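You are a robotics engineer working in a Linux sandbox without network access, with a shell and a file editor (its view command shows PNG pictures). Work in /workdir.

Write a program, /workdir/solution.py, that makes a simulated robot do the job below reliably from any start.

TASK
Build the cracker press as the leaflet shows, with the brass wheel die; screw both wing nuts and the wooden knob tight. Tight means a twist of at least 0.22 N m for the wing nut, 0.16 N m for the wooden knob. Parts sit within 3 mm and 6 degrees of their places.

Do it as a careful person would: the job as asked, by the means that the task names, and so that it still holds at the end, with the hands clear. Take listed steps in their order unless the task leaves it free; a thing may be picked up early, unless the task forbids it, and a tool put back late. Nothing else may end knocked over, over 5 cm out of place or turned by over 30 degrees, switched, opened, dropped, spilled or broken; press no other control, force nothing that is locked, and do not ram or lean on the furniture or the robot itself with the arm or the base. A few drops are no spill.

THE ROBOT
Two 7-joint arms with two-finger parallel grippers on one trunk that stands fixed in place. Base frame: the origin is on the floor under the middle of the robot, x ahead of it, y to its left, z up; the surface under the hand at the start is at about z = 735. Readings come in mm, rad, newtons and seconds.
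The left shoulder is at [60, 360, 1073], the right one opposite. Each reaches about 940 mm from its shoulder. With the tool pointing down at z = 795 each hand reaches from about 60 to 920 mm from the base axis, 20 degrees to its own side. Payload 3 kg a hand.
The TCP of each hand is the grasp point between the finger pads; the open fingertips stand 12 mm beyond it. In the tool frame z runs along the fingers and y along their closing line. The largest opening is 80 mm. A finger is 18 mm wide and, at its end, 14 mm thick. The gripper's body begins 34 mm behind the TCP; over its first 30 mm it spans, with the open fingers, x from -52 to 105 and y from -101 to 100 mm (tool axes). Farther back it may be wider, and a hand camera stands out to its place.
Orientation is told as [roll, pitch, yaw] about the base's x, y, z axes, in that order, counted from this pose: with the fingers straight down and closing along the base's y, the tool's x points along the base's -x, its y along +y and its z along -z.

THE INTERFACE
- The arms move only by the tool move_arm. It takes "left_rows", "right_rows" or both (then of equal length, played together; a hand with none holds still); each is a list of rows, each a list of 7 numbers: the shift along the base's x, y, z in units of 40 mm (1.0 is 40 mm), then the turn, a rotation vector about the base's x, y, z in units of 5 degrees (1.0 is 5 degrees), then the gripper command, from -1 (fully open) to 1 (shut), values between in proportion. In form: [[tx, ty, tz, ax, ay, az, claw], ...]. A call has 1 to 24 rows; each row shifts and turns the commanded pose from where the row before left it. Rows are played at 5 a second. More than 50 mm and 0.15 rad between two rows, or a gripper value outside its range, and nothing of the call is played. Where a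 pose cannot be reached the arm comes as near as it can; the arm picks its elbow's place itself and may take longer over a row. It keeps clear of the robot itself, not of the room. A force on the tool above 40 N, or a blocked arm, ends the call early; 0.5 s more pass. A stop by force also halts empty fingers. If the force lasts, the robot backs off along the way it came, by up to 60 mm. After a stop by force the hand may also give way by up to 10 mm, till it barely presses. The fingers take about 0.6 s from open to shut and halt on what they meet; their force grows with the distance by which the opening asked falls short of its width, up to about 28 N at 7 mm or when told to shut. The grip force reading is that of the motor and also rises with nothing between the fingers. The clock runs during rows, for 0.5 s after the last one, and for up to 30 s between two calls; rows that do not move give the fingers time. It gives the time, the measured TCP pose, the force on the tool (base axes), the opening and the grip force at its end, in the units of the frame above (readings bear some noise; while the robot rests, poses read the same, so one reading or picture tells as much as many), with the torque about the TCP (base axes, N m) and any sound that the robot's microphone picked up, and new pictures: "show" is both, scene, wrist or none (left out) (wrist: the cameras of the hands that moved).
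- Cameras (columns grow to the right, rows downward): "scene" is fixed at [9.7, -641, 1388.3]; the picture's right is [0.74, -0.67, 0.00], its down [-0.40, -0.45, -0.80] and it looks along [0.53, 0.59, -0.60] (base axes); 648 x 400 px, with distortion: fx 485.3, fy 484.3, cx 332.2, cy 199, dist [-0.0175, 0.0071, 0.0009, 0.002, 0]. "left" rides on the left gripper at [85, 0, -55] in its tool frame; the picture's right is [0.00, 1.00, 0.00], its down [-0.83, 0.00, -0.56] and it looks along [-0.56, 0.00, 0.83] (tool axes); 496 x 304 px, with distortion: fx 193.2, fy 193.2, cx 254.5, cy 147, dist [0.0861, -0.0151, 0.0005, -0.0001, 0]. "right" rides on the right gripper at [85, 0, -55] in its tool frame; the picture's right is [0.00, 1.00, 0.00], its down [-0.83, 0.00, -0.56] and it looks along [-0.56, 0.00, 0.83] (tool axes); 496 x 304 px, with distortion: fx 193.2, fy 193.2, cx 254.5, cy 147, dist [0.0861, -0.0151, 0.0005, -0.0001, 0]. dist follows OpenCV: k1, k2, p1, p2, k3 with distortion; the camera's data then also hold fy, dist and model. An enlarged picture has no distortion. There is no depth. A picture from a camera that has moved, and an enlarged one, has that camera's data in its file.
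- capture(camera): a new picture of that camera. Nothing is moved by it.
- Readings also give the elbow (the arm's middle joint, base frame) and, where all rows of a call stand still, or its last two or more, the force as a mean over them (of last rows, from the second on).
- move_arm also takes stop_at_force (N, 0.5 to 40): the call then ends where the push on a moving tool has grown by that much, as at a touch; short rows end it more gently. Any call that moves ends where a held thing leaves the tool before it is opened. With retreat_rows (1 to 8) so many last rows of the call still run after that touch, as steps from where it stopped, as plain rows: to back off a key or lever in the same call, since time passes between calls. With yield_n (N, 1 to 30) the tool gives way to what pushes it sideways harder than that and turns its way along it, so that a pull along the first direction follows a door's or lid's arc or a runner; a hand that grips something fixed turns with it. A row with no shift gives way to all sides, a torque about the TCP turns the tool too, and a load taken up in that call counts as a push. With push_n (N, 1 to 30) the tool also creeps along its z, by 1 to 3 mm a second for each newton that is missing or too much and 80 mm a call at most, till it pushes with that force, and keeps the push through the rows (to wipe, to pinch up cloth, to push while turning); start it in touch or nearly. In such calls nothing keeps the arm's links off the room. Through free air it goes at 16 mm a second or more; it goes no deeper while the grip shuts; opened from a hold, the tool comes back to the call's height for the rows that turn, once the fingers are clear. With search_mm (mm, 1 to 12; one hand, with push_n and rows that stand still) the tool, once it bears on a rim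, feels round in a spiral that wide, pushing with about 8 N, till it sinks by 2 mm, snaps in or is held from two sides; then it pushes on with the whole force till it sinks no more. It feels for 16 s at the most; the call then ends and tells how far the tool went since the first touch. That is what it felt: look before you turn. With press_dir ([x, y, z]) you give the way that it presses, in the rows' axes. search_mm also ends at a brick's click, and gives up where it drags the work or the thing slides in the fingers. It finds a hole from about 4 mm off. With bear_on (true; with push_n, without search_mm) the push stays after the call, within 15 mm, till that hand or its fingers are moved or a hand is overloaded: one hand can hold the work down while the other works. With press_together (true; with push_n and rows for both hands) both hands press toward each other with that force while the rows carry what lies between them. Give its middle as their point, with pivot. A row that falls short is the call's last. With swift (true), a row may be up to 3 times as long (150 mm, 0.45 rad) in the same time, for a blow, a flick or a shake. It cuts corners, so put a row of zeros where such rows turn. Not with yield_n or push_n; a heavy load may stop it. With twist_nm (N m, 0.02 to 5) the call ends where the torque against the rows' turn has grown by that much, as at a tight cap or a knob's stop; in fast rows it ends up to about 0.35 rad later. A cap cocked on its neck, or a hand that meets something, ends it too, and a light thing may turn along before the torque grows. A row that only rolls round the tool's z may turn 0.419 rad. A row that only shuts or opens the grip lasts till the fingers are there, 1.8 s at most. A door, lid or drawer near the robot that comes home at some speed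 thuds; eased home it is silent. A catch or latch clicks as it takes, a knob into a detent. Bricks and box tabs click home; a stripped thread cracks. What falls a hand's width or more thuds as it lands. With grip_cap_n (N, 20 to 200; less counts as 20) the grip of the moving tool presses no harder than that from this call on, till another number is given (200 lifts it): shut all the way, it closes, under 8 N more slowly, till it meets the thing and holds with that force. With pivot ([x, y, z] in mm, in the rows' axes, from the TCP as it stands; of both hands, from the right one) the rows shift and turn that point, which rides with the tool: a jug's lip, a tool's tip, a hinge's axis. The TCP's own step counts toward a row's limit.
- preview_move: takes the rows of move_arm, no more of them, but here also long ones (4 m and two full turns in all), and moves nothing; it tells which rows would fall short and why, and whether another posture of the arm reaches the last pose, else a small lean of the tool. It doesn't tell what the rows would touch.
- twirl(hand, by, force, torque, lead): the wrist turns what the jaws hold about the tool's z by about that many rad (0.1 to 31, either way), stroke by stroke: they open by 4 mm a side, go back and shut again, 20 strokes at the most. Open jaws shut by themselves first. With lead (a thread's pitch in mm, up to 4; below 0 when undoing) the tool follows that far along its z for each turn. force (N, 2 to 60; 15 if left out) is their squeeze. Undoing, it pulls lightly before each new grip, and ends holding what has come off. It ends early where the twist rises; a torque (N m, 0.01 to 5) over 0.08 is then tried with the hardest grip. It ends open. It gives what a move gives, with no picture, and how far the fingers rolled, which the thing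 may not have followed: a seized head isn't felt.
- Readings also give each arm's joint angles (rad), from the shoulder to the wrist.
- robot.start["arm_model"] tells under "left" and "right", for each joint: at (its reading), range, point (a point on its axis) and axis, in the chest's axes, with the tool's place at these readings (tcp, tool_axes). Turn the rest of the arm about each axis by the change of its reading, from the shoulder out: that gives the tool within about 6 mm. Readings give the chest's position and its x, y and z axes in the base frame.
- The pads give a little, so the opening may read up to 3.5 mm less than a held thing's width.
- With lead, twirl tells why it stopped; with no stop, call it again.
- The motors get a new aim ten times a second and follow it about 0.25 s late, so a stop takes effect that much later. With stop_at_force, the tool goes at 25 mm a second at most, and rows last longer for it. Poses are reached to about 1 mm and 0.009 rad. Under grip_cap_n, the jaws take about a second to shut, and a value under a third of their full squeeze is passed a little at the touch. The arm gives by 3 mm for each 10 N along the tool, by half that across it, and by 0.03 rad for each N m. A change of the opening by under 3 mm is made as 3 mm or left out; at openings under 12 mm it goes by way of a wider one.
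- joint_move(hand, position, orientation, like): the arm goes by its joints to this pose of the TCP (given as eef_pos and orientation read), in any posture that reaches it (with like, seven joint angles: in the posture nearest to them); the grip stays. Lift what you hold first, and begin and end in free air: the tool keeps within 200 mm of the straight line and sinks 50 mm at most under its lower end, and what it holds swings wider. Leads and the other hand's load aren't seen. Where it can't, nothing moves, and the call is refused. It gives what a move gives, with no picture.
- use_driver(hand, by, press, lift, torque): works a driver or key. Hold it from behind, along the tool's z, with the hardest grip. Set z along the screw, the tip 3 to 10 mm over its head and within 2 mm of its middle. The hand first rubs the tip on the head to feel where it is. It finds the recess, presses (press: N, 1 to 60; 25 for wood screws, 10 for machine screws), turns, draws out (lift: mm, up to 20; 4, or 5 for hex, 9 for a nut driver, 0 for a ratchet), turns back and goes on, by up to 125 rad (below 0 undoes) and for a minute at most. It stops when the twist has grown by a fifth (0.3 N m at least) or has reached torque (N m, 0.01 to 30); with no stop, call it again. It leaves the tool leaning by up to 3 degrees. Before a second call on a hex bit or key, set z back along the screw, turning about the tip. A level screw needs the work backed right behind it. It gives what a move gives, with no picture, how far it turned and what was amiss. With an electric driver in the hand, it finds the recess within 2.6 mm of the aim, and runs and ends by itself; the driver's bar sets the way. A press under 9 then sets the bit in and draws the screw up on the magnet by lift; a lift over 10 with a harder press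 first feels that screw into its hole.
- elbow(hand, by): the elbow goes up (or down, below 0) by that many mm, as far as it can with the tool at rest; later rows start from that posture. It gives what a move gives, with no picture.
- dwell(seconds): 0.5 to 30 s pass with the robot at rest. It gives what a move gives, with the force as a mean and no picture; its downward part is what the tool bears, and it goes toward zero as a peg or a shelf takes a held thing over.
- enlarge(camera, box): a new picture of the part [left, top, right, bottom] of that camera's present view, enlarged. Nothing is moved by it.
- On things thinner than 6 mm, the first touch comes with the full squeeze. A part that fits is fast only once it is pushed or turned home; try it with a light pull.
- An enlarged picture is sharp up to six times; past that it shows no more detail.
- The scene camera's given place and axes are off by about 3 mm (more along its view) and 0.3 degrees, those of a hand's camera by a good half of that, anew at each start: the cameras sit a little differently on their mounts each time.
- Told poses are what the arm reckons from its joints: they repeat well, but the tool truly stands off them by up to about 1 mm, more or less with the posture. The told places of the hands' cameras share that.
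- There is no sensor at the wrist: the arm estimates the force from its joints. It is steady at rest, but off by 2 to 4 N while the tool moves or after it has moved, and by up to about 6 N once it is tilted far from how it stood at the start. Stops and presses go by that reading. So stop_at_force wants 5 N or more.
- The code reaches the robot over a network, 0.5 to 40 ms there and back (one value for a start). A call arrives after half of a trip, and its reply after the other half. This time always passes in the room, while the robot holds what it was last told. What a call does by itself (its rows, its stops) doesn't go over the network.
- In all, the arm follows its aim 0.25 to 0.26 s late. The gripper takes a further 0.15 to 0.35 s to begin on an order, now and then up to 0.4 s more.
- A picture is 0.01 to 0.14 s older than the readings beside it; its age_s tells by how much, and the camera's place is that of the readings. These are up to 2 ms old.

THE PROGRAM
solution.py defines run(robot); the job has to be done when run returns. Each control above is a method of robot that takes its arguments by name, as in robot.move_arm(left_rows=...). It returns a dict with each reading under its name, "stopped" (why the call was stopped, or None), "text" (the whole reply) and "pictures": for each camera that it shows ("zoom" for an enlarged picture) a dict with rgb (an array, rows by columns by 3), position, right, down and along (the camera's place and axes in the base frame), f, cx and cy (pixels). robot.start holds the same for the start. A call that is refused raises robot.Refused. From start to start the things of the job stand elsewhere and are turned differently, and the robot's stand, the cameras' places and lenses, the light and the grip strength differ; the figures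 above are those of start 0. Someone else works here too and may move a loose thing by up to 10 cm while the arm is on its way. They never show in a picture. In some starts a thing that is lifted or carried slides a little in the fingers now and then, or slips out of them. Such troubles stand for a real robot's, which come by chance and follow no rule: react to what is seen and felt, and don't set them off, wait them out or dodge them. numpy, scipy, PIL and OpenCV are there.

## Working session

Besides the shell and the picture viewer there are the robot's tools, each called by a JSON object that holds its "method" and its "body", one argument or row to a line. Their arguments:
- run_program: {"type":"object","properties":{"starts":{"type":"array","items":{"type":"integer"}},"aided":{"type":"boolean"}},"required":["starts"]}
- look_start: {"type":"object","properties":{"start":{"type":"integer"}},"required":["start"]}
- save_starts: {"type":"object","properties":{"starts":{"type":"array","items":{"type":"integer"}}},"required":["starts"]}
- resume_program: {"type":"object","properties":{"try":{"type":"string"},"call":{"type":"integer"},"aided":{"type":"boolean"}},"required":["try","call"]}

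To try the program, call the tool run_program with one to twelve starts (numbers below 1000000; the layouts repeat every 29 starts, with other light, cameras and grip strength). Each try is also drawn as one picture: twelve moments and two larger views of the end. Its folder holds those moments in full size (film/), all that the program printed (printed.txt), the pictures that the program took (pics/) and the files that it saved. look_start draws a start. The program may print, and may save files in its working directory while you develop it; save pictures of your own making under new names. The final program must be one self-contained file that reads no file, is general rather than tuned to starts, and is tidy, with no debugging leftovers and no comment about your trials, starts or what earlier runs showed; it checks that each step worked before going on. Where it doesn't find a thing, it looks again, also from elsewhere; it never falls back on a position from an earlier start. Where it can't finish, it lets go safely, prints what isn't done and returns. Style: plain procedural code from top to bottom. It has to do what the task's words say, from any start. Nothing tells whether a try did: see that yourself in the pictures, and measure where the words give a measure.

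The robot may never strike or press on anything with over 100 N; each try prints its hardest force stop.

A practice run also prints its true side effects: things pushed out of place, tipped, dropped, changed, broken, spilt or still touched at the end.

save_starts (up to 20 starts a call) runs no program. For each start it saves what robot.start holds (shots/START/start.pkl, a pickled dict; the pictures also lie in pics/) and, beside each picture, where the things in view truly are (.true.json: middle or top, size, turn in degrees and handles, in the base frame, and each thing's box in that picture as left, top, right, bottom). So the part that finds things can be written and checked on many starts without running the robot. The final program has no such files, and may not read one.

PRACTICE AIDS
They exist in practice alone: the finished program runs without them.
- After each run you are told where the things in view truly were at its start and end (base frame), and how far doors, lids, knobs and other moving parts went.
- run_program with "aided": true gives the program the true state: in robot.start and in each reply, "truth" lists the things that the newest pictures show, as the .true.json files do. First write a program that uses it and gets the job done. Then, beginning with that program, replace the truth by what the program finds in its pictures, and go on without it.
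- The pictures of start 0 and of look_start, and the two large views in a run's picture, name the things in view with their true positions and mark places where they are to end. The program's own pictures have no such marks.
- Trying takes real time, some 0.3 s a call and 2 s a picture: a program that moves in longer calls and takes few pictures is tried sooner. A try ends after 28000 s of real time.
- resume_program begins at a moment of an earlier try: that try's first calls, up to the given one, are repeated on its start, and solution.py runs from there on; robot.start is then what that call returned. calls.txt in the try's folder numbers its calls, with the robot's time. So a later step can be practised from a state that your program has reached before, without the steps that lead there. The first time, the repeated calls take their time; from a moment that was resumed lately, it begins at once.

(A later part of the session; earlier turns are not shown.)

```bash
cd /workdir/dev; cat p6_build.py p7_shift.py
```

```text
# ---------------------------------------------------------------- building

def stage(kind, guide, x, seat, entry, lowest=0.0, thread=0.0, twist=0.0):
    """A step of the leaflet: a part goes on a guide, x from its middle along the line of the posts. Over the table,
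    seat is the height at which it comes to rest, entry that at which it meets the guide, and lowest the least height
    of the TCP that leaves the hand clear. A screwed part goes the last mm on a thread, until it holds a twist."""
    return SimpleNamespace(kind=kind, guide=guide, x=x, seat=TABLE + seat, entry=TABLE + entry, lowest=TABLE + lowest,
                           thread=thread, twist=twist)


OVER_POSTS = stage('holder', 'base', 0, 64, POST_TOP)
STEPS = [*(stage('black spacer', 'base', s * POST_X, 18, POST_TOP, 162) for s in SIDES),
         stage('dish', 'base', 0, 18, 22), OVER_POSTS,
         stage('die', 'holder', 0, 72, 89, 101), stage('barrel', 'holder', 0, 82, 89),
         stage('plunger', 'barrel', 0, 82, 162),
         *(stage('white spacer', 'base', s * POST_X, 72, POST_TOP, 162) for s in SIDES),
         stage('top plate', 'plunger', 0, 162, 222, 192),
         *(stage('nut', 'base', s * POST_X, 174, POST_TOP, 192, thread=8, twist=0.5) for s in SIDES),
         stage('ring', 'plunger', 0, 174, 222, 192), stage('knob', 'plunger', 0, 210, 222, 192, thread=6, twist=0.4)]
PITCH = 1.25
START_ROLL = 90
ROD_PLAY = 8  # degrees by which the knob takes the square rod along in its hole


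def seat_of(step, height):
    """The pose of a step's part, headed as the base is, on its way down."""
    return shift(*named(step.guide)['pose'][:2, 3], height) @ turn('z', heading(named('base')['pose'])) @ shift(step.x)


def best_turn(hand, thing, step, in_hand):
    """The merit of the best of a seat's equal turns for a thing that is held so, and that turn."""
    width, seat = GRIPS[step.kind][0], seat_of(step, step.seat)
    allowed_for = ['plunger'] if step.thread else [step.guide] if step.lowest > TABLE and not step.x else []
    columns, options = hand_columns(width, width + 12), []
    points = near(obstacles(thing, *map(named, allowed_for)), seat)
    spins = turns_of(SHAPES[step.kind]['period'])
    if step.thread:
        spins = [turn('z', START_ROLL - roll_of(hand, seat @ inverse(in_hand)))]
    for spin in spins:
        tool = seat @ spin @ inverse(in_hand)
        low, high = max(tool[2, 3], step.lowest), tool[2, 3] + max(step.entry, TABLE + POST_TOP) - step.seat + 16
        options.append((merit(hand, at_height(tool, low), columns, points, high - low), spin))
    return max(options, key=lambda option: option[0])


def plan_grasp(thing, step, pose):
    """The best hand and grasp, after their merit, that take a thing that stands so straight to its seat."""
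    width, height, period = GRIPS[thing['kind']]
    columns, points = hand_columns(width, gape(width)), near(obstacles(thing), pose)
    options = []
    for hand in HANDS if tilt(pose) < 25 else ():
        there = None
        for spin in turns_of(period):
            grasp = shift(z=height) @ spin @ DOWN
            here = merit(hand, pose @ grasp, columns, points, 180)
            if here > 0:
                if there is None or SHAPES[thing['kind']]['period']:
                    there = best_turn(hand, thing, step, inverse(grasp))[0]
                if there > 0:
                    ease = 1 - stretch(hand, pose @ grasp) / 1000
                    options.append((min(here, there) + 0.2 * (here + there) + ease, hand, grasp))
    return max(options, key=lambda option: option[0], default=(0, None, None))


def guide_view(hand, step):
    rim = circle(8 if step.x or step.guide == 'plunger' else 30, 0, n=8)[:, :3]
    if step.kind == 'holder':
        rim = np.array([(s * POST_X, 0, 0) for s in SIDES])
    return past_load(close_view(hand, np.vstack([apply(seat_of(step, step.entry - z), rim) for z in (0, 15)]), 10))


def see_guide(step, views):
    """Measures where the top of a step's guide is."""
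    guide = named(step.guide)
    top = seat_of(step, step.entry)[:3, 3]
    freedom = [2, 2, 1, 0.3, 0.3, 1.5 * (SHAPES[step.guide]['period'] > 0)]
    pose, score = guide['pose'], 0.0
    for first in [pose] + neighbours(pose, 4) + neighbours(pose, 8):
        if score < 0.5:
            other = fit(SHAPES[step.guide], first, views, freedom, 3, screens(guide), pivot=top)
            pose, score = other if other[1] > 1.2 * score else (pose, score)
    if score < 0.33:
        raise Setback(f'the {step.guide} is not to be seen')
    set_pose(guide, at_height(upright(pose, apply(inverse(guide['pose']), top)), guide['pose'][2, 3]))


def stations(hand, step, spin):
    """Two tool poses from which the camera sees a step's guide past the held thing."""
    seat, held = seat_of(step, step.entry + 20), inverse(now.held[hand]['in hand'])
    if step.kind == 'top plate':
        return [seat @ spin @ held @ shift(y=85 * s) for s in SIDES]
    swing = turn('z', -np.copysign(75, roll_of(hand, seat @ spin @ held)))
    return [seat @ aside @ spin @ held @ shift(x=-35) for aside in (swing, np.eye(4))]


def askew(thing, step):
    return tilt(DOWN @ thing['in hand']) > (5 if step.thread else 20)


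def line_up(hand, step):
    """Carries the held thing over its guide, looks at both from three places and lines them up. Gives its turn."""
    thing = now.held[hand]
    for _ in range(3):
        spin, views = best_turn(hand, thing, step, thing['in hand'])[1], []
        for station in stations(hand, step, spin):
            travel(hand, station)
            overview = wide_view(hand)
            views.append(past_load(overview))
            if not check_around(landmark(), views)[1]:
                break
            views.append(guide_view(hand, step))
        else:
            break
    else:
        raise Setback('the base does not stay in its place')
    score = see_in_hand(hand, [overview, close_view(hand, points_of([thing]), 8)])
    if score < 0.4 or askew(thing, step):
        raise Setback(f'the {step.kind} sits badly in the fingers')
    if step.kind == 'top plate':
        see_guide(OVER_POSTS, views)
    see_guide(step, views)
    over = seat_of(step, step.entry + 12) @ spin @ inverse(thing['in hand'])
    move(hand, at_height(over, now.aim[hand][2, 3]), over)
    views.append(guide_view(hand, step))
    see_guide(step, views)
    close = seat_of(step, step.entry + 5) @ spin @ inverse(thing['in hand'])
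    move(hand, close)
    if apart(tcp(hand), close) > 0.6:
        move(hand, close)
    return spin


def sink(hand, height):
    """Lowers the TCP to a height, feeling for the hole where the held thing bears on a rim. Tells if it got there."""
    for _ in range(2):
        start = now.aim[hand]
        slow = at_height(start, max(start[2, 3] - 18, height))
        play(hand, way(hand, start, slow, 2.5) + way(hand, slow, at_height(start, height), 5), stop_at_force=12)
        if tcp(hand)[2, 3] > height + 4:
            play(hand, [now.aim[hand]] * 2, push_n=8, search_mm=4)
        if tcp(hand)[2, 3] <= height + 4:
            return True
    return False


def roll(hand, degrees, pace, **options):
    """Rolls the tool clockwise about its z, by pace degrees a row. Tells whether that was stopped."""
    count = int(abs(degrees) / pace) + 1
    return play(hand, [now.aim[hand] @ turn('z', degrees * (k + 1) / count) for k in range(count)], **options)


def screw(hand, step, free):
    """Screws the held thing down in half turns until it holds its twist, slowly after the first free ones."""
    thing = now.held.pop(hand)
    x, y, foot = thing['pose'][:3, 3]
    for count in range(26):
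        options = dict(push_n=6) if count < 3 else {}
        while (rest := roll_of(hand, now.aim[hand]) + START_ROLL) > 2:
            stopped = roll(hand, rest, 23 if count < free else 7.6, twist_nm=step.twist, **options)
            if stopped and 'torque' not in stopped:
                raise lost(thing, f'could not be turned: {stopped}')
            if stopped and roll(hand, 30, 2, twist_nm=step.twist):
                if count < free:
                    raise lost(thing, 'jams before it is down')
                now.held[hand], thing['width'] = thing, opening(hand)
                return
        set_fingers(hand, max(thing['width'] + 10, 44))
        roll(hand, -180, 23)
        foot = max(foot - PITCH / 2, step.seat)
        height = max(foot + GRIPS[step.kind][1], step.lowest)
        play(hand, [shift(x, y, height) @ turn('z', yaw_of(now.aim[hand])) @ DOWN])
        set_fingers(hand, 0)
    raise lost(thing, 'does not get tight')


def look_at_seat(step, home, views, others):
    """A step's part as the views show it at home, with its score. The holder's collar hides less of the die than its
    model does, and a nut may stand at any heading."""
    model, others = SHAPES[step.kind], () if step.kind == 'die' else others
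    spins = turns_of(20)[:9] if step.kind == 'nut' else [np.eye(4)]
    freedom = [2, 2, 0.5, 0, 0, 6 * (model['period'] > 0)]
    pose, score = best_of([fit(model, home @ spin, views, freedom, 3, others) for spin in spins])
    return pose, score * colour_match(model, pose, views, others)


def leave_seated(hand, step, home):
    """Lets go of a step's part and checks that it is at home. A knob first turns the rod back to the middle of its play."""
    if step.kind == 'knob':
        set_fingers(hand, opening(hand) + 10)
        set_fingers(hand, 0)
        roll(hand, -ROD_PLAY, 2)
    thing = let_go(hand)
    thing.update(pose=home, level=step.seat - TABLE)
    move(hand, shift(z=50) @ now.aim[hand], step=16)
    pose, score = look_at_seat(step, home, [close_view(hand, points_of([thing]), 15)], screens(thing))
    if score < SURE and not step.thread:
        raise lost(thing, 'is not on its seat')
    thing.update(pose=home @ turn('z', heading(pose) - heading(home)), built=True)


def insert(hand, step):
    """Puts the held thing on its guide, lowers it as far as the hand can go, screws it tight if need be and lets go."""
    thing = now.held[hand]
    spin = line_up(hand, step)
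    home = seat_of(step, step.seat) @ spin
    if step.kind == 'top plate':
        over_posts = seat_of(OVER_POSTS, OVER_POSTS.entry + 5) @ spin @ inverse(thing['in hand'])
        if sink(hand, over_posts[2, 3]):
            move(hand, over_posts)
    if not sink(hand, max((home @ inverse(thing['in hand']))[2, 3] + step.thread - 1, step.lowest)):
        move(hand, at_height(now.aim[hand], tcp(hand)[2, 3] + step.entry + 12 - thing['pose'][2, 3]))
        raise Setback(f'the {step.kind} does not go on')
    if step.thread:
        screw(hand, step, step.thread / (PITCH / 2) - 3)
    leave_seated(hand, step, home)


def on_guide(pose, step):
    return apart(pose, seat_of(step, 0)) < 4 and step.seat - 3 < pose[2, 3] < step.entry - 2 and tilt(pose) < 8


def screw_in_place(thing, step):
    """Takes hold of a part that hangs on its thread and screws it tight."""
    width, height, period = GRIPS[step.kind]
    hand = min(HANDS, key=lambda hand: stretch(hand, thing['pose'] @ DOWN))
    grasps = [shift(z=max(height, step.lowest - thing['pose'][2, 3])) @ spin @ DOWN for spin in turns_of(period)]
    if not grip(hand, thing, min(grasps, key=lambda grasp: abs(roll_of(hand, thing['pose'] @ grasp))), width):
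        raise Setback(f'the {step.kind} has moved')
    screw(hand, step, 0)
    leave_seated(hand, step, seat_of(step, step.seat))


# ---------------------------------------------------------------- making things ready to be taken

# How a thing that lies on its side is held: its width, and how far from its foot the fingers' lowest corner may be.
SIDE_GRIPS = {'nut': (37, [15]), 'ring': (30, [15]), 'black spacer': (18, [42, 28]), 'white spacer': (18, [78, 50]),
              'barrel': (48, [72, 45]), 'plunger': (9.5, [105, 70, 40]), 'knob': (48, [34]), 'die': (48, [13]),
              'dish': (57, [18])}
TUBES = ('black spacer', 'white spacer', 'barrel', 'ring')
BALANCE = {'nut': 8.5, 'plunger': 40, 'knob': 27}  # the height of the centre of gravity, where it is not the middle
STEEPEST = 56
SHUT = hand_columns(0, 0)


def slanted_grasps(kind, pose, floor):
    """Grasps with a leaning tool, each with a cocking that the closing fingers will take out, its width, and a cost
    for holding badly."""
    if tilt(pose) < 45:
        width, height, period = GRIPS[kind]
        slides, cocks = ((0, -35, 35), (0, -8, 8)) if kind == 'top plate' else ((0,), (0,))
        return [(shift(x, 0, height + abs(cock) / 3) @ spin @ DOWN @ turn('y', lean), turn('x', cock), width, abs(cock))
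                for spin, lean, x, cock in product(turns_of(max(period, 15)), range(-24, 25, 8), slides, cocks)]
    width, places = SIDE_GRIPS.get(kind, (0, []))
    grasps = []
    for along, spin, lean in product(places, (-90, 90), range(-140, 141, 4)):
        corner = pose @ shift(z=along) @ turn('z', spin) @ DOWN @ turn('y', lean)
        tool = at_height(corner, max(corner[2, 3] - 11, floor + 0.3)) @ shift(9 * np.sign(corner[2, 0]), 0, -FINGERTIP)
        grasps.append((inverse(pose) @ tool, np.eye(4), width, (places[0] - along) / 5))
    if kind == 'nut':
        over_boss = inverse(pose) @ shift(*apply(pose, (0, 0, 6)) + (0, 0, 15)) @ turn('z', heading(pose))
        variants = [(cock, 0) for cock in range(-30, 31, 15)] + [(0, -5), (0, 5)]
        for spin, (cock, x) in product(range(0, 360, 90), variants):
            grasps.append((over_boss @ turn('z', spin) @ DOWN @ shift(x), turn('z', cock), 16 if spin % 180 else 13,
                           abs(cock) / 5 + abs(x) / 9))
    return grasps


def can_put(tool, width):
    return tilt(tool) > 180 - STEEPEST and clears_floor(tool, hand_columns(width, width + 12), 0)


def stance(kind, in_hand, width, daring):
    """The pose, over a floor at the origin, in which a hand can stand a thing that it holds so most nearly upright.
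    It leans by no more than a share, daring, of the angle at which it would topple."""
    points, tool = SHAPES[kind]['skin'], inverse(in_hand)
    foot = np.hypot(*points[points[:, 2] < 1, :2].T).max()
    axis = unit(np.cross(tool[:3, 2], (0, 0, -1)))
    for degrees in np.arange(0, daring * np.degrees(np.arctan2(foot, BALANCE.get(kind, height_of(kind) / 2))), 2):
        pose = np.eye(4)
        pose[:3, :3] = Rotation.from_rotvec(degrees * axis, degrees=True).as_matrix()
        pose[2, 3] = -apply(pose, points)[:, 2].min()
        for gap in (0, 1, 2):
            if can_put(shift(z=gap) @ pose @ tool, width):
                return shift(z=gap) @ pose
    return None


def laid_down(kind, in_hand, width):
    """The pose, over a floor at the origin, in which a hand can let go of a thing that it cannot stand up: on its side
    if the tool can lean that far, or else as it hangs."""
    swings = [DOWN @ turn('y', lean) @ in_hand for lean in sorted(range(-24, 25, 2), key=abs)]
    pose = min(swings, key=lambda pose: (abs(tilt(pose) - LYING.get(kind, 90)) + 30 * abs(pose[2, 0])) // 4)
    pose = shift(*-middle(kind, pose)) @ pose
    pose = shift(z=-apply(pose, SHAPES[kind]['skin'])[:, 2].min()) @ pose
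    while not can_put(pose @ inverse(in_hand), width):
        pose = shift(z=0.5) @ pose
    return pose


def slanted_plans(thing, pose, least=0):
    """The ways, best first, to take a thing from a pose with a slanted grasp of more than the least merit. A tube on
    its side may be taken by either end."""
    kind, plans = thing['kind'], []
    points, floor = near(obstacles(thing), pose), floor_at(middle(kind, pose))
    ends = [pose, pose @ shift(z=height_of(kind)) @ DOWN] if kind in TUBES and tilt(pose) > 45 else [pose]
    for end in ends:
        for grasp, cock, width, cost in slanted_grasps(kind, end, floor):
            tool, columns = end @ grasp @ cock, hand_columns(width, gape(width))
            if tilt(tool) < 180 - STEEPEST or not clears_floor(tool, columns):
                continue
            for hand in HANDS:
                value = merit(hand, tool, columns, points, 180)
                if value > least:
                    standing = stance(kind, inverse(grasp), width, 0.58)
                    rank = cost + (180 - tilt(tool)) / 10 + stretch(hand, tool) / 100 - min(value, 6)
                    rank += 30 if standing is None else (tilt(standing) + standing[2, 3]) / 3
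                    plans.append(SimpleNamespace(hand=hand, pose=end, grasp=grasp, cock=cock, width=width, rank=rank,
                                                 stands_up=standing is not None))
    return sorted(plans, key=lambda plan: plan.rank)


def free_spots(thing):
    """Places on and between the trays with room for a thing, the roomiest and nearest first."""
    trays = [other['pose'][:2, 3] for other in now.things if 'tray' in other['kind']]
    (x0, y0), (x1, y1) = np.min(trays, 0) - 100, np.max(trays, 0) + 100
    spots = np.array([(x, y, floor_at((x, y, 0))) for x in np.arange(x0, x1, 25) for y in np.arange(y0, y1, 25)])
    room = cKDTree(obstacles(thing)[:, :2]).query(spots[:, :2])[0]
    cost = np.hypot(*(spots[:, :2] - thing['pose'][:2, 3]).T) / 10 - np.minimum(room, 55)
    return [shift(*spots[k]) for k in np.argsort(cost) if room[k] > 22]


def at_rest(pose):
    """The pose that a thing takes up when it is let go of just over the floor."""
    return unrolled(pose) if tilt(pose) > 45 else at_height(upright(pose), floor_at(pose[:3, 3]))


def plan_put(hand, thing, in_hand, width, step):
    """Where to put a thing that is held so, after the merit of that place: upright where it can be taken straight to
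    its seat, or else on its side where it can be stood up."""
    kind, columns = thing['kind'], hand_columns(width, width + 12)
    standing, everything = stance(kind, in_hand, width, 0.8), obstacles(thing)
    rest = laid_down(kind, in_hand, width) if standing is None else standing
    tree, places = cKDTree(everything[:, :2]), []
    for place in free_spots(thing)[:120]:
        points, poses = near(everything, place), [place @ spin @ rest for spin in turns_of(15)]
        rated = [(merit(hand, pose @ inverse(in_hand), columns, points, 180), pose) for pose in poses
                 if tree.query(apply(pose, SHAPES[kind]['skin'])[::7, :2])[0].min() > 8]
        for value, pose in sorted(rated, key=lambda option: -option[0])[:3:2]:
            if value > 2:
                if standing is None:
                    then = 6 * any(plan.stands_up for plan in slanted_plans(thing, at_rest(pose)))
                else:
                    then = plan_grasp(thing, step, at_rest(pose))[0]
                places.append((min(value, then), pose))
        if len(places) >= 40 or any(value > 5 for value, _ in places):
            break
    return max(places, key=lambda option: option[0], default=(0, None))


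def plan_shift(thing, step):
    """A slanted plan, if there is one, after which the thing can be put where it is easier to take."""
    plans = slanted_plans(thing, thing['pose'])
    for stands_up in (True, False):
        for plan in [plan for plan in plans if plan.stands_up == stands_up][:8:2]:
            if plan_put(plan.hand, thing, inverse(plan.grasp), plan.width, step)[0] > 0:
                return plan
    return None


def set_down(hand, step):
    """Puts the held thing on a free spot."""
    thing = now.held[hand]
    pose = plan_put(hand, thing, thing['in hand'], thing['width'], step)[1]
    if pose is None:
        raise Setback(f'there is no place to put the {thing["kind"]}')
    tool = pose @ inverse(thing['in hand'])
    travel(hand, shift(z=60) @ tool)
    move(hand, shift(z=12) @ tool)
    feel(hand, shift(z=-1) @ tool, 2)
    let_go(hand)
    thing.update(pose=at_rest(pose), level=floor_at(pose[:3, 3]) - TABLE)
    move(hand, shift(z=40) @ now.aim[hand], step=10)


def relocate(thing, step):
    """Takes a thing any way it can be taken and puts it where it is easier to take. Tells whether there was a way."""
    plan = plan_shift(thing, step)
    if plan:
        thing['pose'] = plan.pose
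        if grip(plan.hand, thing, plan.grasp, plan.width, plan.cock):
            lift_off(plan.hand)
            see_in_hand(plan.hand, [close_view(plan.hand, points_of([thing]), 8)])
            set_down(plan.hand, step)
    return bool(plan)


def behind(thing, course):
    """Poses in which shut fingers stand just behind a thing, to shove it along the x of a course; the best first."""
    body, centre = points_of([thing]), middle(thing['kind'], thing['pose'])
    height = max(body[:, 2].min() + 2.5, body[:, 2].max() - 34)
    yaws = sorted(range(0, 360, 30), key=lambda yaw: yaw % 90 > 0)
    for lean, aside, yaw in product((0, -15, 15, -30, 30, -42, 42), (0, -6, 6), yaws):
        tip = shift(*centre[:2], height + abs(lean) / 6) @ course @ shift(y=aside) @ turn('z', yaw)
        tool = tip @ DOWN @ turn('y', lean) @ shift(z=-FINGERTIP)
        while (gap := gap_to(SHUT, apply(inverse(tool), body))) < 5:
            tool = shift(*(gap - 6.5) * course[:3, 0]) @ tool
        if gap_to(SHUT[:4], apply(inverse(tool), body)) < 10:
            yield tool


def free_run(body, tree, course):
    """How far the points of a body can go along the x of a course before they come closer to those of a tree."""
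    lengths = np.arange(0, 311, 10)
    gaps = np.array([tree.query(body + length * course[:3, 0], distance_upper_bound=4)[0] for length in lengths])
    crowding = ramp(gaps, 4, 0).sum(1)
    return lengths[crowding > 1.5 * crowding[0] + 1].min(initial=310) - 10


def plan_shove(thing, step):
    """The hand, tool pose and stride, if any, that shove a thing to where it is easily taken. Since one on its side
    may roll, the courses nearest to its axis are tried first."""
    pose, points = thing['pose'], near(obstacles(thing), thing['pose'], 600)
    tree = cKDTree(points)

    def passes(hand, tool):
        return clears_floor(tool, SHUT) and merit(hand, tool, SHUT, points, 180) > 0

    def handy(place):
        return plan_grasp(thing, step, place)[0] > 2 or slanted_plans(thing, place, 2)

    axis = turn('z', heading(pose) + 90 if tilt(pose) > 45 else heading(named('base')['pose']))
    for course in sorted((axis @ spin for spin in turns_of(15)), key=lambda course: -abs(course[:3, 0] @ axis[:3, 0])):
        run = free_run(points_of([thing]), tree, course)
        strides = [length * course[:3, 0] for length in (35, 65, 95, 135, 185, 245, 300) if length <= run]
        stride = next((stride for stride in strides if handy(shift(*stride - 8 * unit(stride)) @ pose)), None)
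        for tool in behind(thing, course) if stride is not None else ():
            for hand in HANDS:
                if all(passes(hand, shift(*share * stride) @ tool) for share in np.linspace(0, 1, 12)):
                    return hand, tool, stride
    return None


def shove(thing, step):
    """Shoves a thing that cannot be gripped into the open. Tells whether there was a way."""
    plan = plan_shove(thing, step)
    if plan:
        hand, tool, stride = plan
        park(other_hand(hand))
        now.claw[hand] = claw_for(0)
        travel(hand, shift(z=60) @ tool)
        if check_around(thing, [wide_view(hand)])[1]:
            move(hand, shift(z=30) @ tool)
            if feel(hand, tool) < 3:
                play(hand, way(hand, now.aim[hand], shift(*stride) @ tool, 4), stop_at_force=15)
                thing['pose'] = shift(*(tcp(hand) - tool)[:2, 3] - 6 * unit(stride[:2])) @ thing['pose']
                move(hand, shift(*-5 * unit(stride)) @ now.aim[hand], step=5)
            move(hand, shift(z=90) @ now.aim[hand])
            check_around(thing, [wide_view(hand)])
    return bool(plan)


def make_way(thing, step):
    """Moves a thing to where it is easier to take, by a shove first if the fingers keep missing it. Tells whether
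    there was a way."""
    ways = relocate, shove
    if thing['misses'] > 1:
        ways, thing['misses'] = ways[::-1], 0
    return any(attempt(thing, step) for attempt in ways)


def overreach(pose):
    """How far a post of a base that stands so lies beyond an arm's reach."""
    posts = apply(pose, [(s * POST_X, 0, 0) for s in SIDES])
    return max(np.hypot(*(posts - shoulder)[:, :2].T).max() for shoulder in SHOULDERS.values()) - 765


def base_stride():
    """The shortest free way by which the base comes within reach of both arms."""
    base = named('base')
    tree, rim = cKDTree(obstacles(base)[:, :2]), apply(base['pose'], SHAPES['base']['edges'][:, :3])[:, :2]
    strides = [np.array([-x, y]) for x in range(0, 131, 5) for y in range(-60, 61, 5)]
    strides.sort(key=lambda stride: 10 * max(overreach(shift(*stride) @ base['pose']) + 4, 0) + np.hypot(*stride))
    return next(stride for stride in strides
                if not stride.any() or all(tree.query(rim + t * stride)[0].min() > 6 for t in (0.3, 0.6, 1)))


def bring_base_near():
    """Where a post is beyond an arm's reach, slides the base toward the robot, with the fingers spread in its ring."""
    base, stride = named('base'), base_stride()
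    if overreach(base['pose']) <= 0 or not stride.any():
        return
    points = near(obstacles(), base['pose'])
    points = points[points[:, 2] > TABLE + 30]
    grasps = [(hand, shift(z=18 + FINGERTIP) @ spin @ DOWN) for hand in HANDS for spin in turns_of(5)]
    hand, grasp = max(grasps, key=lambda option: merit(option[0], base['pose'] @ option[1], hand_columns(0, 36),
                                                       points, 190))
    park(other_hand(hand))
    now.claw[hand] = claw_for(10)
    travel(hand, base['pose'] @ grasp)
    if check_around(base, [wide_view(hand)])[1]:
        move(hand, shift(z=160) @ base['pose'] @ grasp, shift(z=15) @ base['pose'] @ grasp)
        if feel(hand, shift(z=-2) @ base['pose'] @ grasp, 2) < 5:
            move(hand, shift(z=0.8) @ at_height(now.aim[hand], tcp(hand)[2, 3]))
            set_fingers(hand, 32)
            move(hand, shift(*stride) @ now.aim[hand], step=5)
            set_pose(base, shift(*stride) @ base['pose'])
            set_fingers(hand, 10)
        move(hand, shift(z=190) @ now.aim[hand], step=16)
        check_around(base, [wide_view(hand)])
```

```bash
cd /workdir/dev; cat p8_seek.py p9_job.py; echo ------; cat hook.py; echo -----; cat r1.py; echo ----; cat drops.py; echo ----; cat ed.py ctx.sh lg.sh mc2.py
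```

```text
# ---------------------------------------------------------------- after a setback

def look_around(pose, margin):
    """Views of a place, and of a margin around it, from three sides."""
    hand = min(HANDS, key=lambda hand: np.hypot(*(pose[:2, 3] - SHOULDERS[hand][:2])))
    park(other_hand(hand))
    now.claw[hand], views = -1.0, []
    for yaw in (-75, 0, 75):
        above = at_height(shift(*pose[:3, 3]), 1020) @ turn('z', bearing(hand, pose) + yaw)
        travel(hand, above @ shift(x=-40) @ turn('y', 15) @ DOWN)
        views.append(close_view(hand, pose[None, :3, 3], margin))
    return views


def find_anyhow(thing, step, views, mirages=()):
    """The best pose, with its score, for a thing that may have fallen onto its seat, its guide or anywhere else."""
    kind, known = thing['kind'], things_but(thing) + list(mirages)
    found = [look_at_seat(step, seat_of(step, step.seat), views, solids_of(known))]
    if found[0][1] < 0.45 or step.thread:
        leans = (0, LYING[kind]) if kind in LYING else (0,)
        rests = rests_of(kind, 3, leans) + (rests_of(kind, 12) if kind in ON_SUPPORTS else [])
        found += [find(kind, rests, views, area_for(kind), known),
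                  find(kind, rests_of(kind, 18, leans), views, square_around(named('base')['pose'], 110), known)]
        for height in np.arange(step.seat + 6, step.entry + 1, 6) if kind != 'die' else ():
            found += [match(kind, seat_of(step, height) @ spin, views, 4, solids_of(known))
                      for spin in (turns_of(30)[:6] if kind == 'nut' else [np.eye(4)])]
    return best_of(found)


def seek(thing, step):
    """Looks for a lost thing around its last place, and then all over the table; takes a closer look if in doubt. A
    doubtful find is good enough in the end, since a thing is looked at again before it is gripped."""
    views, mirages, best = look_around(at_height(thing['pose'], TABLE), 300), [], (None, 0.0)
    for places in ((), (), SURVEY, SECOND_SURVEY, ()):
        if best[1] < 0.36:
            views += survey(places)
            pose, score = find_anyhow(thing, step, views, mirages)
            if 0 < score < 0.55:
                mirages.append(dict(thing, pose=pose))
                pose, score = find_anyhow(thing, step, look_around(shift(*middle(step.kind, pose)), 70))
            best = best_of([best, (pose, score)])
    pose, score = best
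    if score > SURE:
        seated = score > 0.36 and on_guide(pose, step) and pose[2, 3] < step.seat + 3 and not step.thread
        thing.update(pose=seat_of(step, step.seat) if seated else pose, level=floor_at(pose[:3, 3]) - TABLE,
                     lost=False, built=seated)


def recover(step):
    """Lifts an empty hand clear, and looks for a step's part if it is lost."""
    for hand in HANDS:
        if hand not in now.held and tcp(hand)[2, 3] < 1000:
            set_fingers(hand, opening(hand) + 12)
            move(hand, shift(z=40) @ now.aim[hand], step=10)
    for thing in now.things:
        if thing['lost'] and thing['kind'] == step.kind and not now.held:
            seek(thing, step)


# ---------------------------------------------------------------- the job

def loose_parts(step):
    return [thing for thing in things_but() if thing['kind'] == step.kind and not thing['built']]


def fetch(step):
    """Takes a step's part in a hand that can bring it to its seat, first moving it elsewhere if need be."""
    for _ in range(10):
        plans = [(*plan_grasp(thing, step, thing['pose']), thing) for thing in loose_parts(step)]
        if not plans:
            raise Setback(f'no {step.kind} is to be found')
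        plans.sort(key=lambda plan: -plan[0])
        _, hand, grasp, thing = plans[0]
        if hand and thing['misses'] < 2:
            if grip(hand, thing, grasp, GRIPS[step.kind][0]):
                lift_off(hand)
                return
        elif not any(make_way(part, step) for *_, part in plans):
            break
    raise lost(thing, 'cannot be taken')


def parts_built():
    return sum(thing['built'] for thing in now.things)


def install(step):
    """Does a step, trying again after setbacks. Tells whether it is done."""
    wanted = parts_built() + 1
    for attempt in range(9):
        try:
            if attempt:
                recover(step)
            for hand, thing in list(now.held.items()):
                if attempt % 2 == 0 or askew(thing, step):
                    set_down(hand, step)
            hanging = [thing for thing in loose_parts(step) if step.thread and on_guide(thing['pose'], step)]
            if hanging and not now.held:
                screw_in_place(hanging[0], step)
            if parts_built() < wanted:
                if not now.held:
                    fetch(step)
                insert(*now.held, step)
            return True
        except (Setback, now.robot.Refused) as trouble:
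            print(f'{step.kind}: {trouble}')
    return False


def withdraw(step):
    """Puts down what a hand still holds, and takes both hands away."""
    for hand in HANDS:
        try:
            if hand in now.held:
                set_down(hand, step)
            park(hand)
        except (Setback, now.robot.Refused) as trouble:
            print(f'withdrawing the {hand} hand: {trouble}')


def begin(robot):
    now.robot, now.reading, now.things = robot, robot.start, []
    now.claw, now.held, now.mount, now.wood, now.lens = dict.fromkeys(HANDS, -1.0), {}, {}, {}, {}
    now.aim = {hand: tcp(hand) for hand in HANDS}


def run(robot):
    begin(robot)
    to_do = list(STEPS)
    try:
        take_stock()
        bring_base_near()
        while to_do and install(to_do[0]):
            del to_do[0]
    except (Setback, robot.Refused) as trouble:
        print(f'Cannot begin: {trouble}')
    withdraw((to_do or STEPS)[0])
    print('Not done: ' + ', '.join(step.kind for step in to_do) if to_do else 'The press is built.')
------


# ================= development hook (not part of the final program)
import pickle, os, time, sys, traceback
np.set_printoptions(precision=1, suppress=True, linewidth=200)
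DEV = SimpleNamespace(calls=0, truth={}, n=0, log=open('log.txt', 'w', buffering=1), t0=time.time())
NAMES={'press base':'base','steel drip dish':'dish','short black spacer':'black spacer','long white spacer':'white spacer','die holder':'holder','red top plate':'top plate','brass wheel die':'die','steel ribbon die':'spare die','press barrel':'barrel','plunger':'plunger','blue stop ring':'ring','wing nut':'nut','wooden knob':'knob','press parts tray':'left tray','press fittings tray':'right tray'}
import builtins
def L(*a): builtins.print('[%d %.0fs]' % (DEV.calls, now.reading.get('clock', 0)), *a, file=DEV.log)
def P(p): return '(%.1f %.1f %.1f h%.1f t%.1f)' % (*p[:3, 3], heading(p), tilt(p))
def T(p): return '(%.1f %.1f %.1f y%.1f t%.1f)' % (*p[:3, 3], yaw_of(p), 180 - tilt(p))
class Proxy:
    def __init__(s, r): s.r = r; s.start = r.start; s.Refused = r.Refused
    def __getattr__(s, k):
        f = getattr(s.r, k)
        def g(**kw):
            r = f(**kw); DEV.calls += 1
            if r.get('truth'): DEV.truth = r['truth']
            if k not in ('capture', 'enlarge', 'preview_move'):
                h = kw.get('hand') or ('left' if 'left_rows' in kw else 'right'); old = now.reading; now.reading = r
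                rows = kw.get(h + '_rows', [])
                L('  ', k if k != 'move_arm' else 'mv', h[0], len(rows), T(tcp(h)), 'w%.1f' % opening(h), 'F', np.array(r[h + '_ft_force']), 'Mz%.2f' % r[h + '_moment'][2], 'q7 %.0f' % np.degrees(r[h + '_joint angles'][6]),
                  {a: b for a, b in kw.items() if 'rows' not in a and a != 'hand'} or '', 'STOP ' + r['stopped'].split(': ', 1)[-1][:70] if r['stopped'] else '', r.get('heard') or '')
                if k != 'move_arm' or 'search_mm' in kw or 'twist_nm' in kw and r['stopped']: L(r['text'].split('clock:')[0][:400].replace('\n', '|'))
                now.reading = old
            return r
        return g
_make_view = make_view
def make_view(picture, camera, screen, wood):
    v = _make_view(picture, camera, screen, wood); DEV.n += 1; v['id'] = DEV.n
    os.makedirs('v', exist_ok=True); pickle.dump((picture, camera, screen, wood), open('v/%03d.pkl' % DEV.n, 'wb'))
    return v
_fit = fit; DEV.depth = 0; DEV.fits = []
def fit(model, pose, views, freedom, reach, others=(), axes=None, pivot=None):
    out, score = _fit(model, pose, views, freedom, reach, others, axes, pivot)
    kind = next((k for k, m in SHAPES.items() if m is model), 'fingers')
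    if not DEV.depth:
        DEV.fits.append(dict(kind=kind, pose=pose, views=[v['id'] for v in views], freedom=freedom, reach=reach, others=list(others), axes=axes, pivot=pivot, out=out, score=score, call=DEV.calls))
        near_ = [t for t in DEV.truth if NAMES.get(t['name']) == kind]; tr = ''
        if near_:
            m = middle(kind, out); t = min(near_, key=lambda t: np.linalg.norm(m - t['centre'])); tr = 'err %s yaw %d tilt %d' % (m - t['centre'], t['yaw'], t['tilt'])
        d = out[:3, 3] - pose[:3, 3]
        L('fit#%d' % (len(DEV.fits) - 1), kind, [v['id'] for v in views], P(out), 'moved', d if axes is None else d @ axes[:3, :3], 's%.2f' % score, tr)
    return out, score
_find = find
def find(kind, *a):
    DEV.depth += 1
    try: r = _find(kind, *a)
    finally: DEV.depth -= 1
    L('find', kind, None if r[0] is None else P(r[0]), 's%.2f' % r[1]); return r
def traced(name, show=lambda r: ''):
    f = globals()[name]
    def g(*a, **k):
        t = time.process_time(); r = f(*a, **k); L(name, *[x for x in a if isinstance(x, str)], '->', show(r), 'cpu %.1f' % (time.process_time() - t)); return r
    globals()[name] = g
def checkpoint(tag):
    state = {k: v for k, v in vars(now).items() if k not in ('robot', 'reading')}
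    pickle.dump(state, open('ck_%s.pkl' % tag, 'wb')); pickle.dump(DEV.fits, open('fits.pkl', 'wb'))
    L('==== checkpoint', tag, 'real %.0f' % (time.time() - DEV.t0))
def restore(robot, path):
    begin(Proxy(robot)); vars(now).update(pickle.load(open(path, 'rb'))); now.aim = {hand: tcp(hand) for hand in HANDS}
-----
traced('plan_shift', lambda r: r and (r.hand, T(r.grasp), r.width, r.stands_up))
traced('plan_shove', lambda r: r and (r[0], T(r[1]), r[2][:2]))
traced('plan_put', lambda r: (round(r[0], 1), r[1] is not None and P(r[1])))
traced('find_anyhow', lambda r: (r[0] is not None and P(r[0]), r[1]))
traced('look_at_seat', lambda r: (P(r[0]), round(r[1], 2)))
_print = print
def print(*a): _print(*a); L('PRINT', *a)
def steps_from(first):
    try:
        if first < 0:
            take_stock(); checkpoint('stock'); bring_base_near(); checkpoint('base')
        for k, step in list(enumerate(STEPS))[max(first,0):]:
            if not install(step):
                print('NOT DONE', k); checkpoint('fail'); break
            checkpoint(k)
        withdraw(step)
    except Exception:
        traceback.print_exc(file=sys.stdout); checkpoint('fail')
def run(robot):
    begin(Proxy(robot)); steps_from(-1)
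----
# practice only: opens the fingers at a random moment of a carry, to try the recovery
DROP = SimpleNamespace(p=0.6, fuse=None, done=set(), rng=np.random.default_rng(int(os.getcwd().split('start')[-1].split('_')[0]) + 1000))
_lift_off = lift_off
def lift_off(hand):
    key = (parts_built(), now.held[hand]['kind']); DROP.fuse = None
    if key not in DROP.done:
        DROP.done.add(key)
        if DROP.rng.random() < (0.15 if key[0] < 7 else 0.45 if key[0] < 10 else 0.9): DROP.fuse = 2 + int(DROP.rng.exponential(20))
    _lift_off(hand)
_play = play
def play(hand, poses, **options):
    if hand not in now.held: DROP.fuse = None if not now.held else DROP.fuse
    if hand in now.held and DROP.fuse is not None and 'push_n' not in options:
        if DROP.fuse < len(poses):
            k, DROP.fuse, thing = DROP.fuse, None, now.held[hand]
            poses = (poses + poses[-1:] * 4)[:k + 4]
            if k > 20: _play(hand, poses[:k - 4]); poses, k = poses[k - 4:], 4
            rows = rows_through(hand, poses)
            for row in rows[k:]: row[6] = claw_for(thing['width'] + 9)
            L('TEST DROP', thing['kind'], T(poses[k]))
            now.reading = now.robot.move_arm(**{hand + '_rows': rows}); now.aim[hand] = tcp(hand)
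            return _play(hand, [now.aim[hand]])
        DROP.fuse -= len(poses)
    return _play(hand, poses, **options)
----
def sub(f,a,b,n=1):
    s=open(f).read(); assert s.count(a)>=1,(f,a); assert n==0 or s.count(a)==n,(f,a,s.count(a)); open(f,'w').write(s.replace(a,b))
def between(f,a,b,new):
    s=open(f).read(); i=s.index(a); j=s.index(b,i) if b else len(s); open(f,'w').write(s[:i]+new+s[j:])
#!/bin/sh
# ctx.sh run from to [kind]: moves and prints between two call numbers; last fit of each series of one kind
cd /workdir/runs; awk -F'[][ ]' -v a=$2 -v b=$3 '$2>=a&&$2<=b' $1*/log.txt | awk -v k="${4:-NONE}" '/fit#/{ if($0 ~ "fit#[0-9]+ " k){ s=$0; sub(/.* s0/,"0",s); s=s+0; if(last==""||s>=best){last=$0;best=s} }; next} {if(last)print last; last=""; print}' | sed 's/np.float64//g; s/{.stop_at_force.: /{/; s/F \[[^]]*\] Mz[-0-9.]* //' | cut -c1-${5:-150}
#!/bin/sh
# compact log: drops base fits and routine stroke calls
cd /workdir/runs; cat $1*/printed.txt; grep -v "fit#.* base" $1*/log.txt | grep -v "mv [lr] [18] .*w\(4[3-7]\|5[678]\|1[56]\).* $" | grep -v "s\] $" | cut -c1-${3:-170} | tail -${2:-60}
from tv import *
import sys,copy
def solve(step,t):
    log=[]
    for n in range(7):
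        if plan_grasp(t,step,t['pose'])[1]: return True,log
        p=plan_shift(t,step)
        if p:
            t['pose']=p.pose
            pose=plan_put(p.hand,t,inverse(p.grasp),p.width,step)[1]; t['pose']=at_rest(pose); log.append(round(tilt(pose)))
        else:
            c=time.process_time(); p=plan_shove(t,step)
            if not p: return False,log+['none %.0fs'%(time.process_time()-c)]
            t['pose']=shift(*p[2]-6*unit(p[2]))@t['pose']; log.append('shove %s lean%.0f %.0fs'%(p[2][:2].round(),180-tilt(p[1]),time.process_time()-c))
    return False,log
if __name__=='__main__':
  bad=[]
  for n,(s,k,idx,st,mode,log) in enumerate(pickle.load(open(sys.argv[1],'rb'))):
    now.things=copy.deepcopy(st); now.held={}; t=now.things[idx]; c=middle(t['kind'],t['pose']); tl=tilt(t['pose'])
    ok,lg=solve(STEPS[k],t); print(n,s,t['kind'],'t%d'%tl,c.round(),mode,ok,lg,flush=True)
    if not ok: bad.append((s,k,idx,st,mode,lg))
  pickle.dump(bad,open(sys.argv[1].replace('bad','worse'),'wb'))
```

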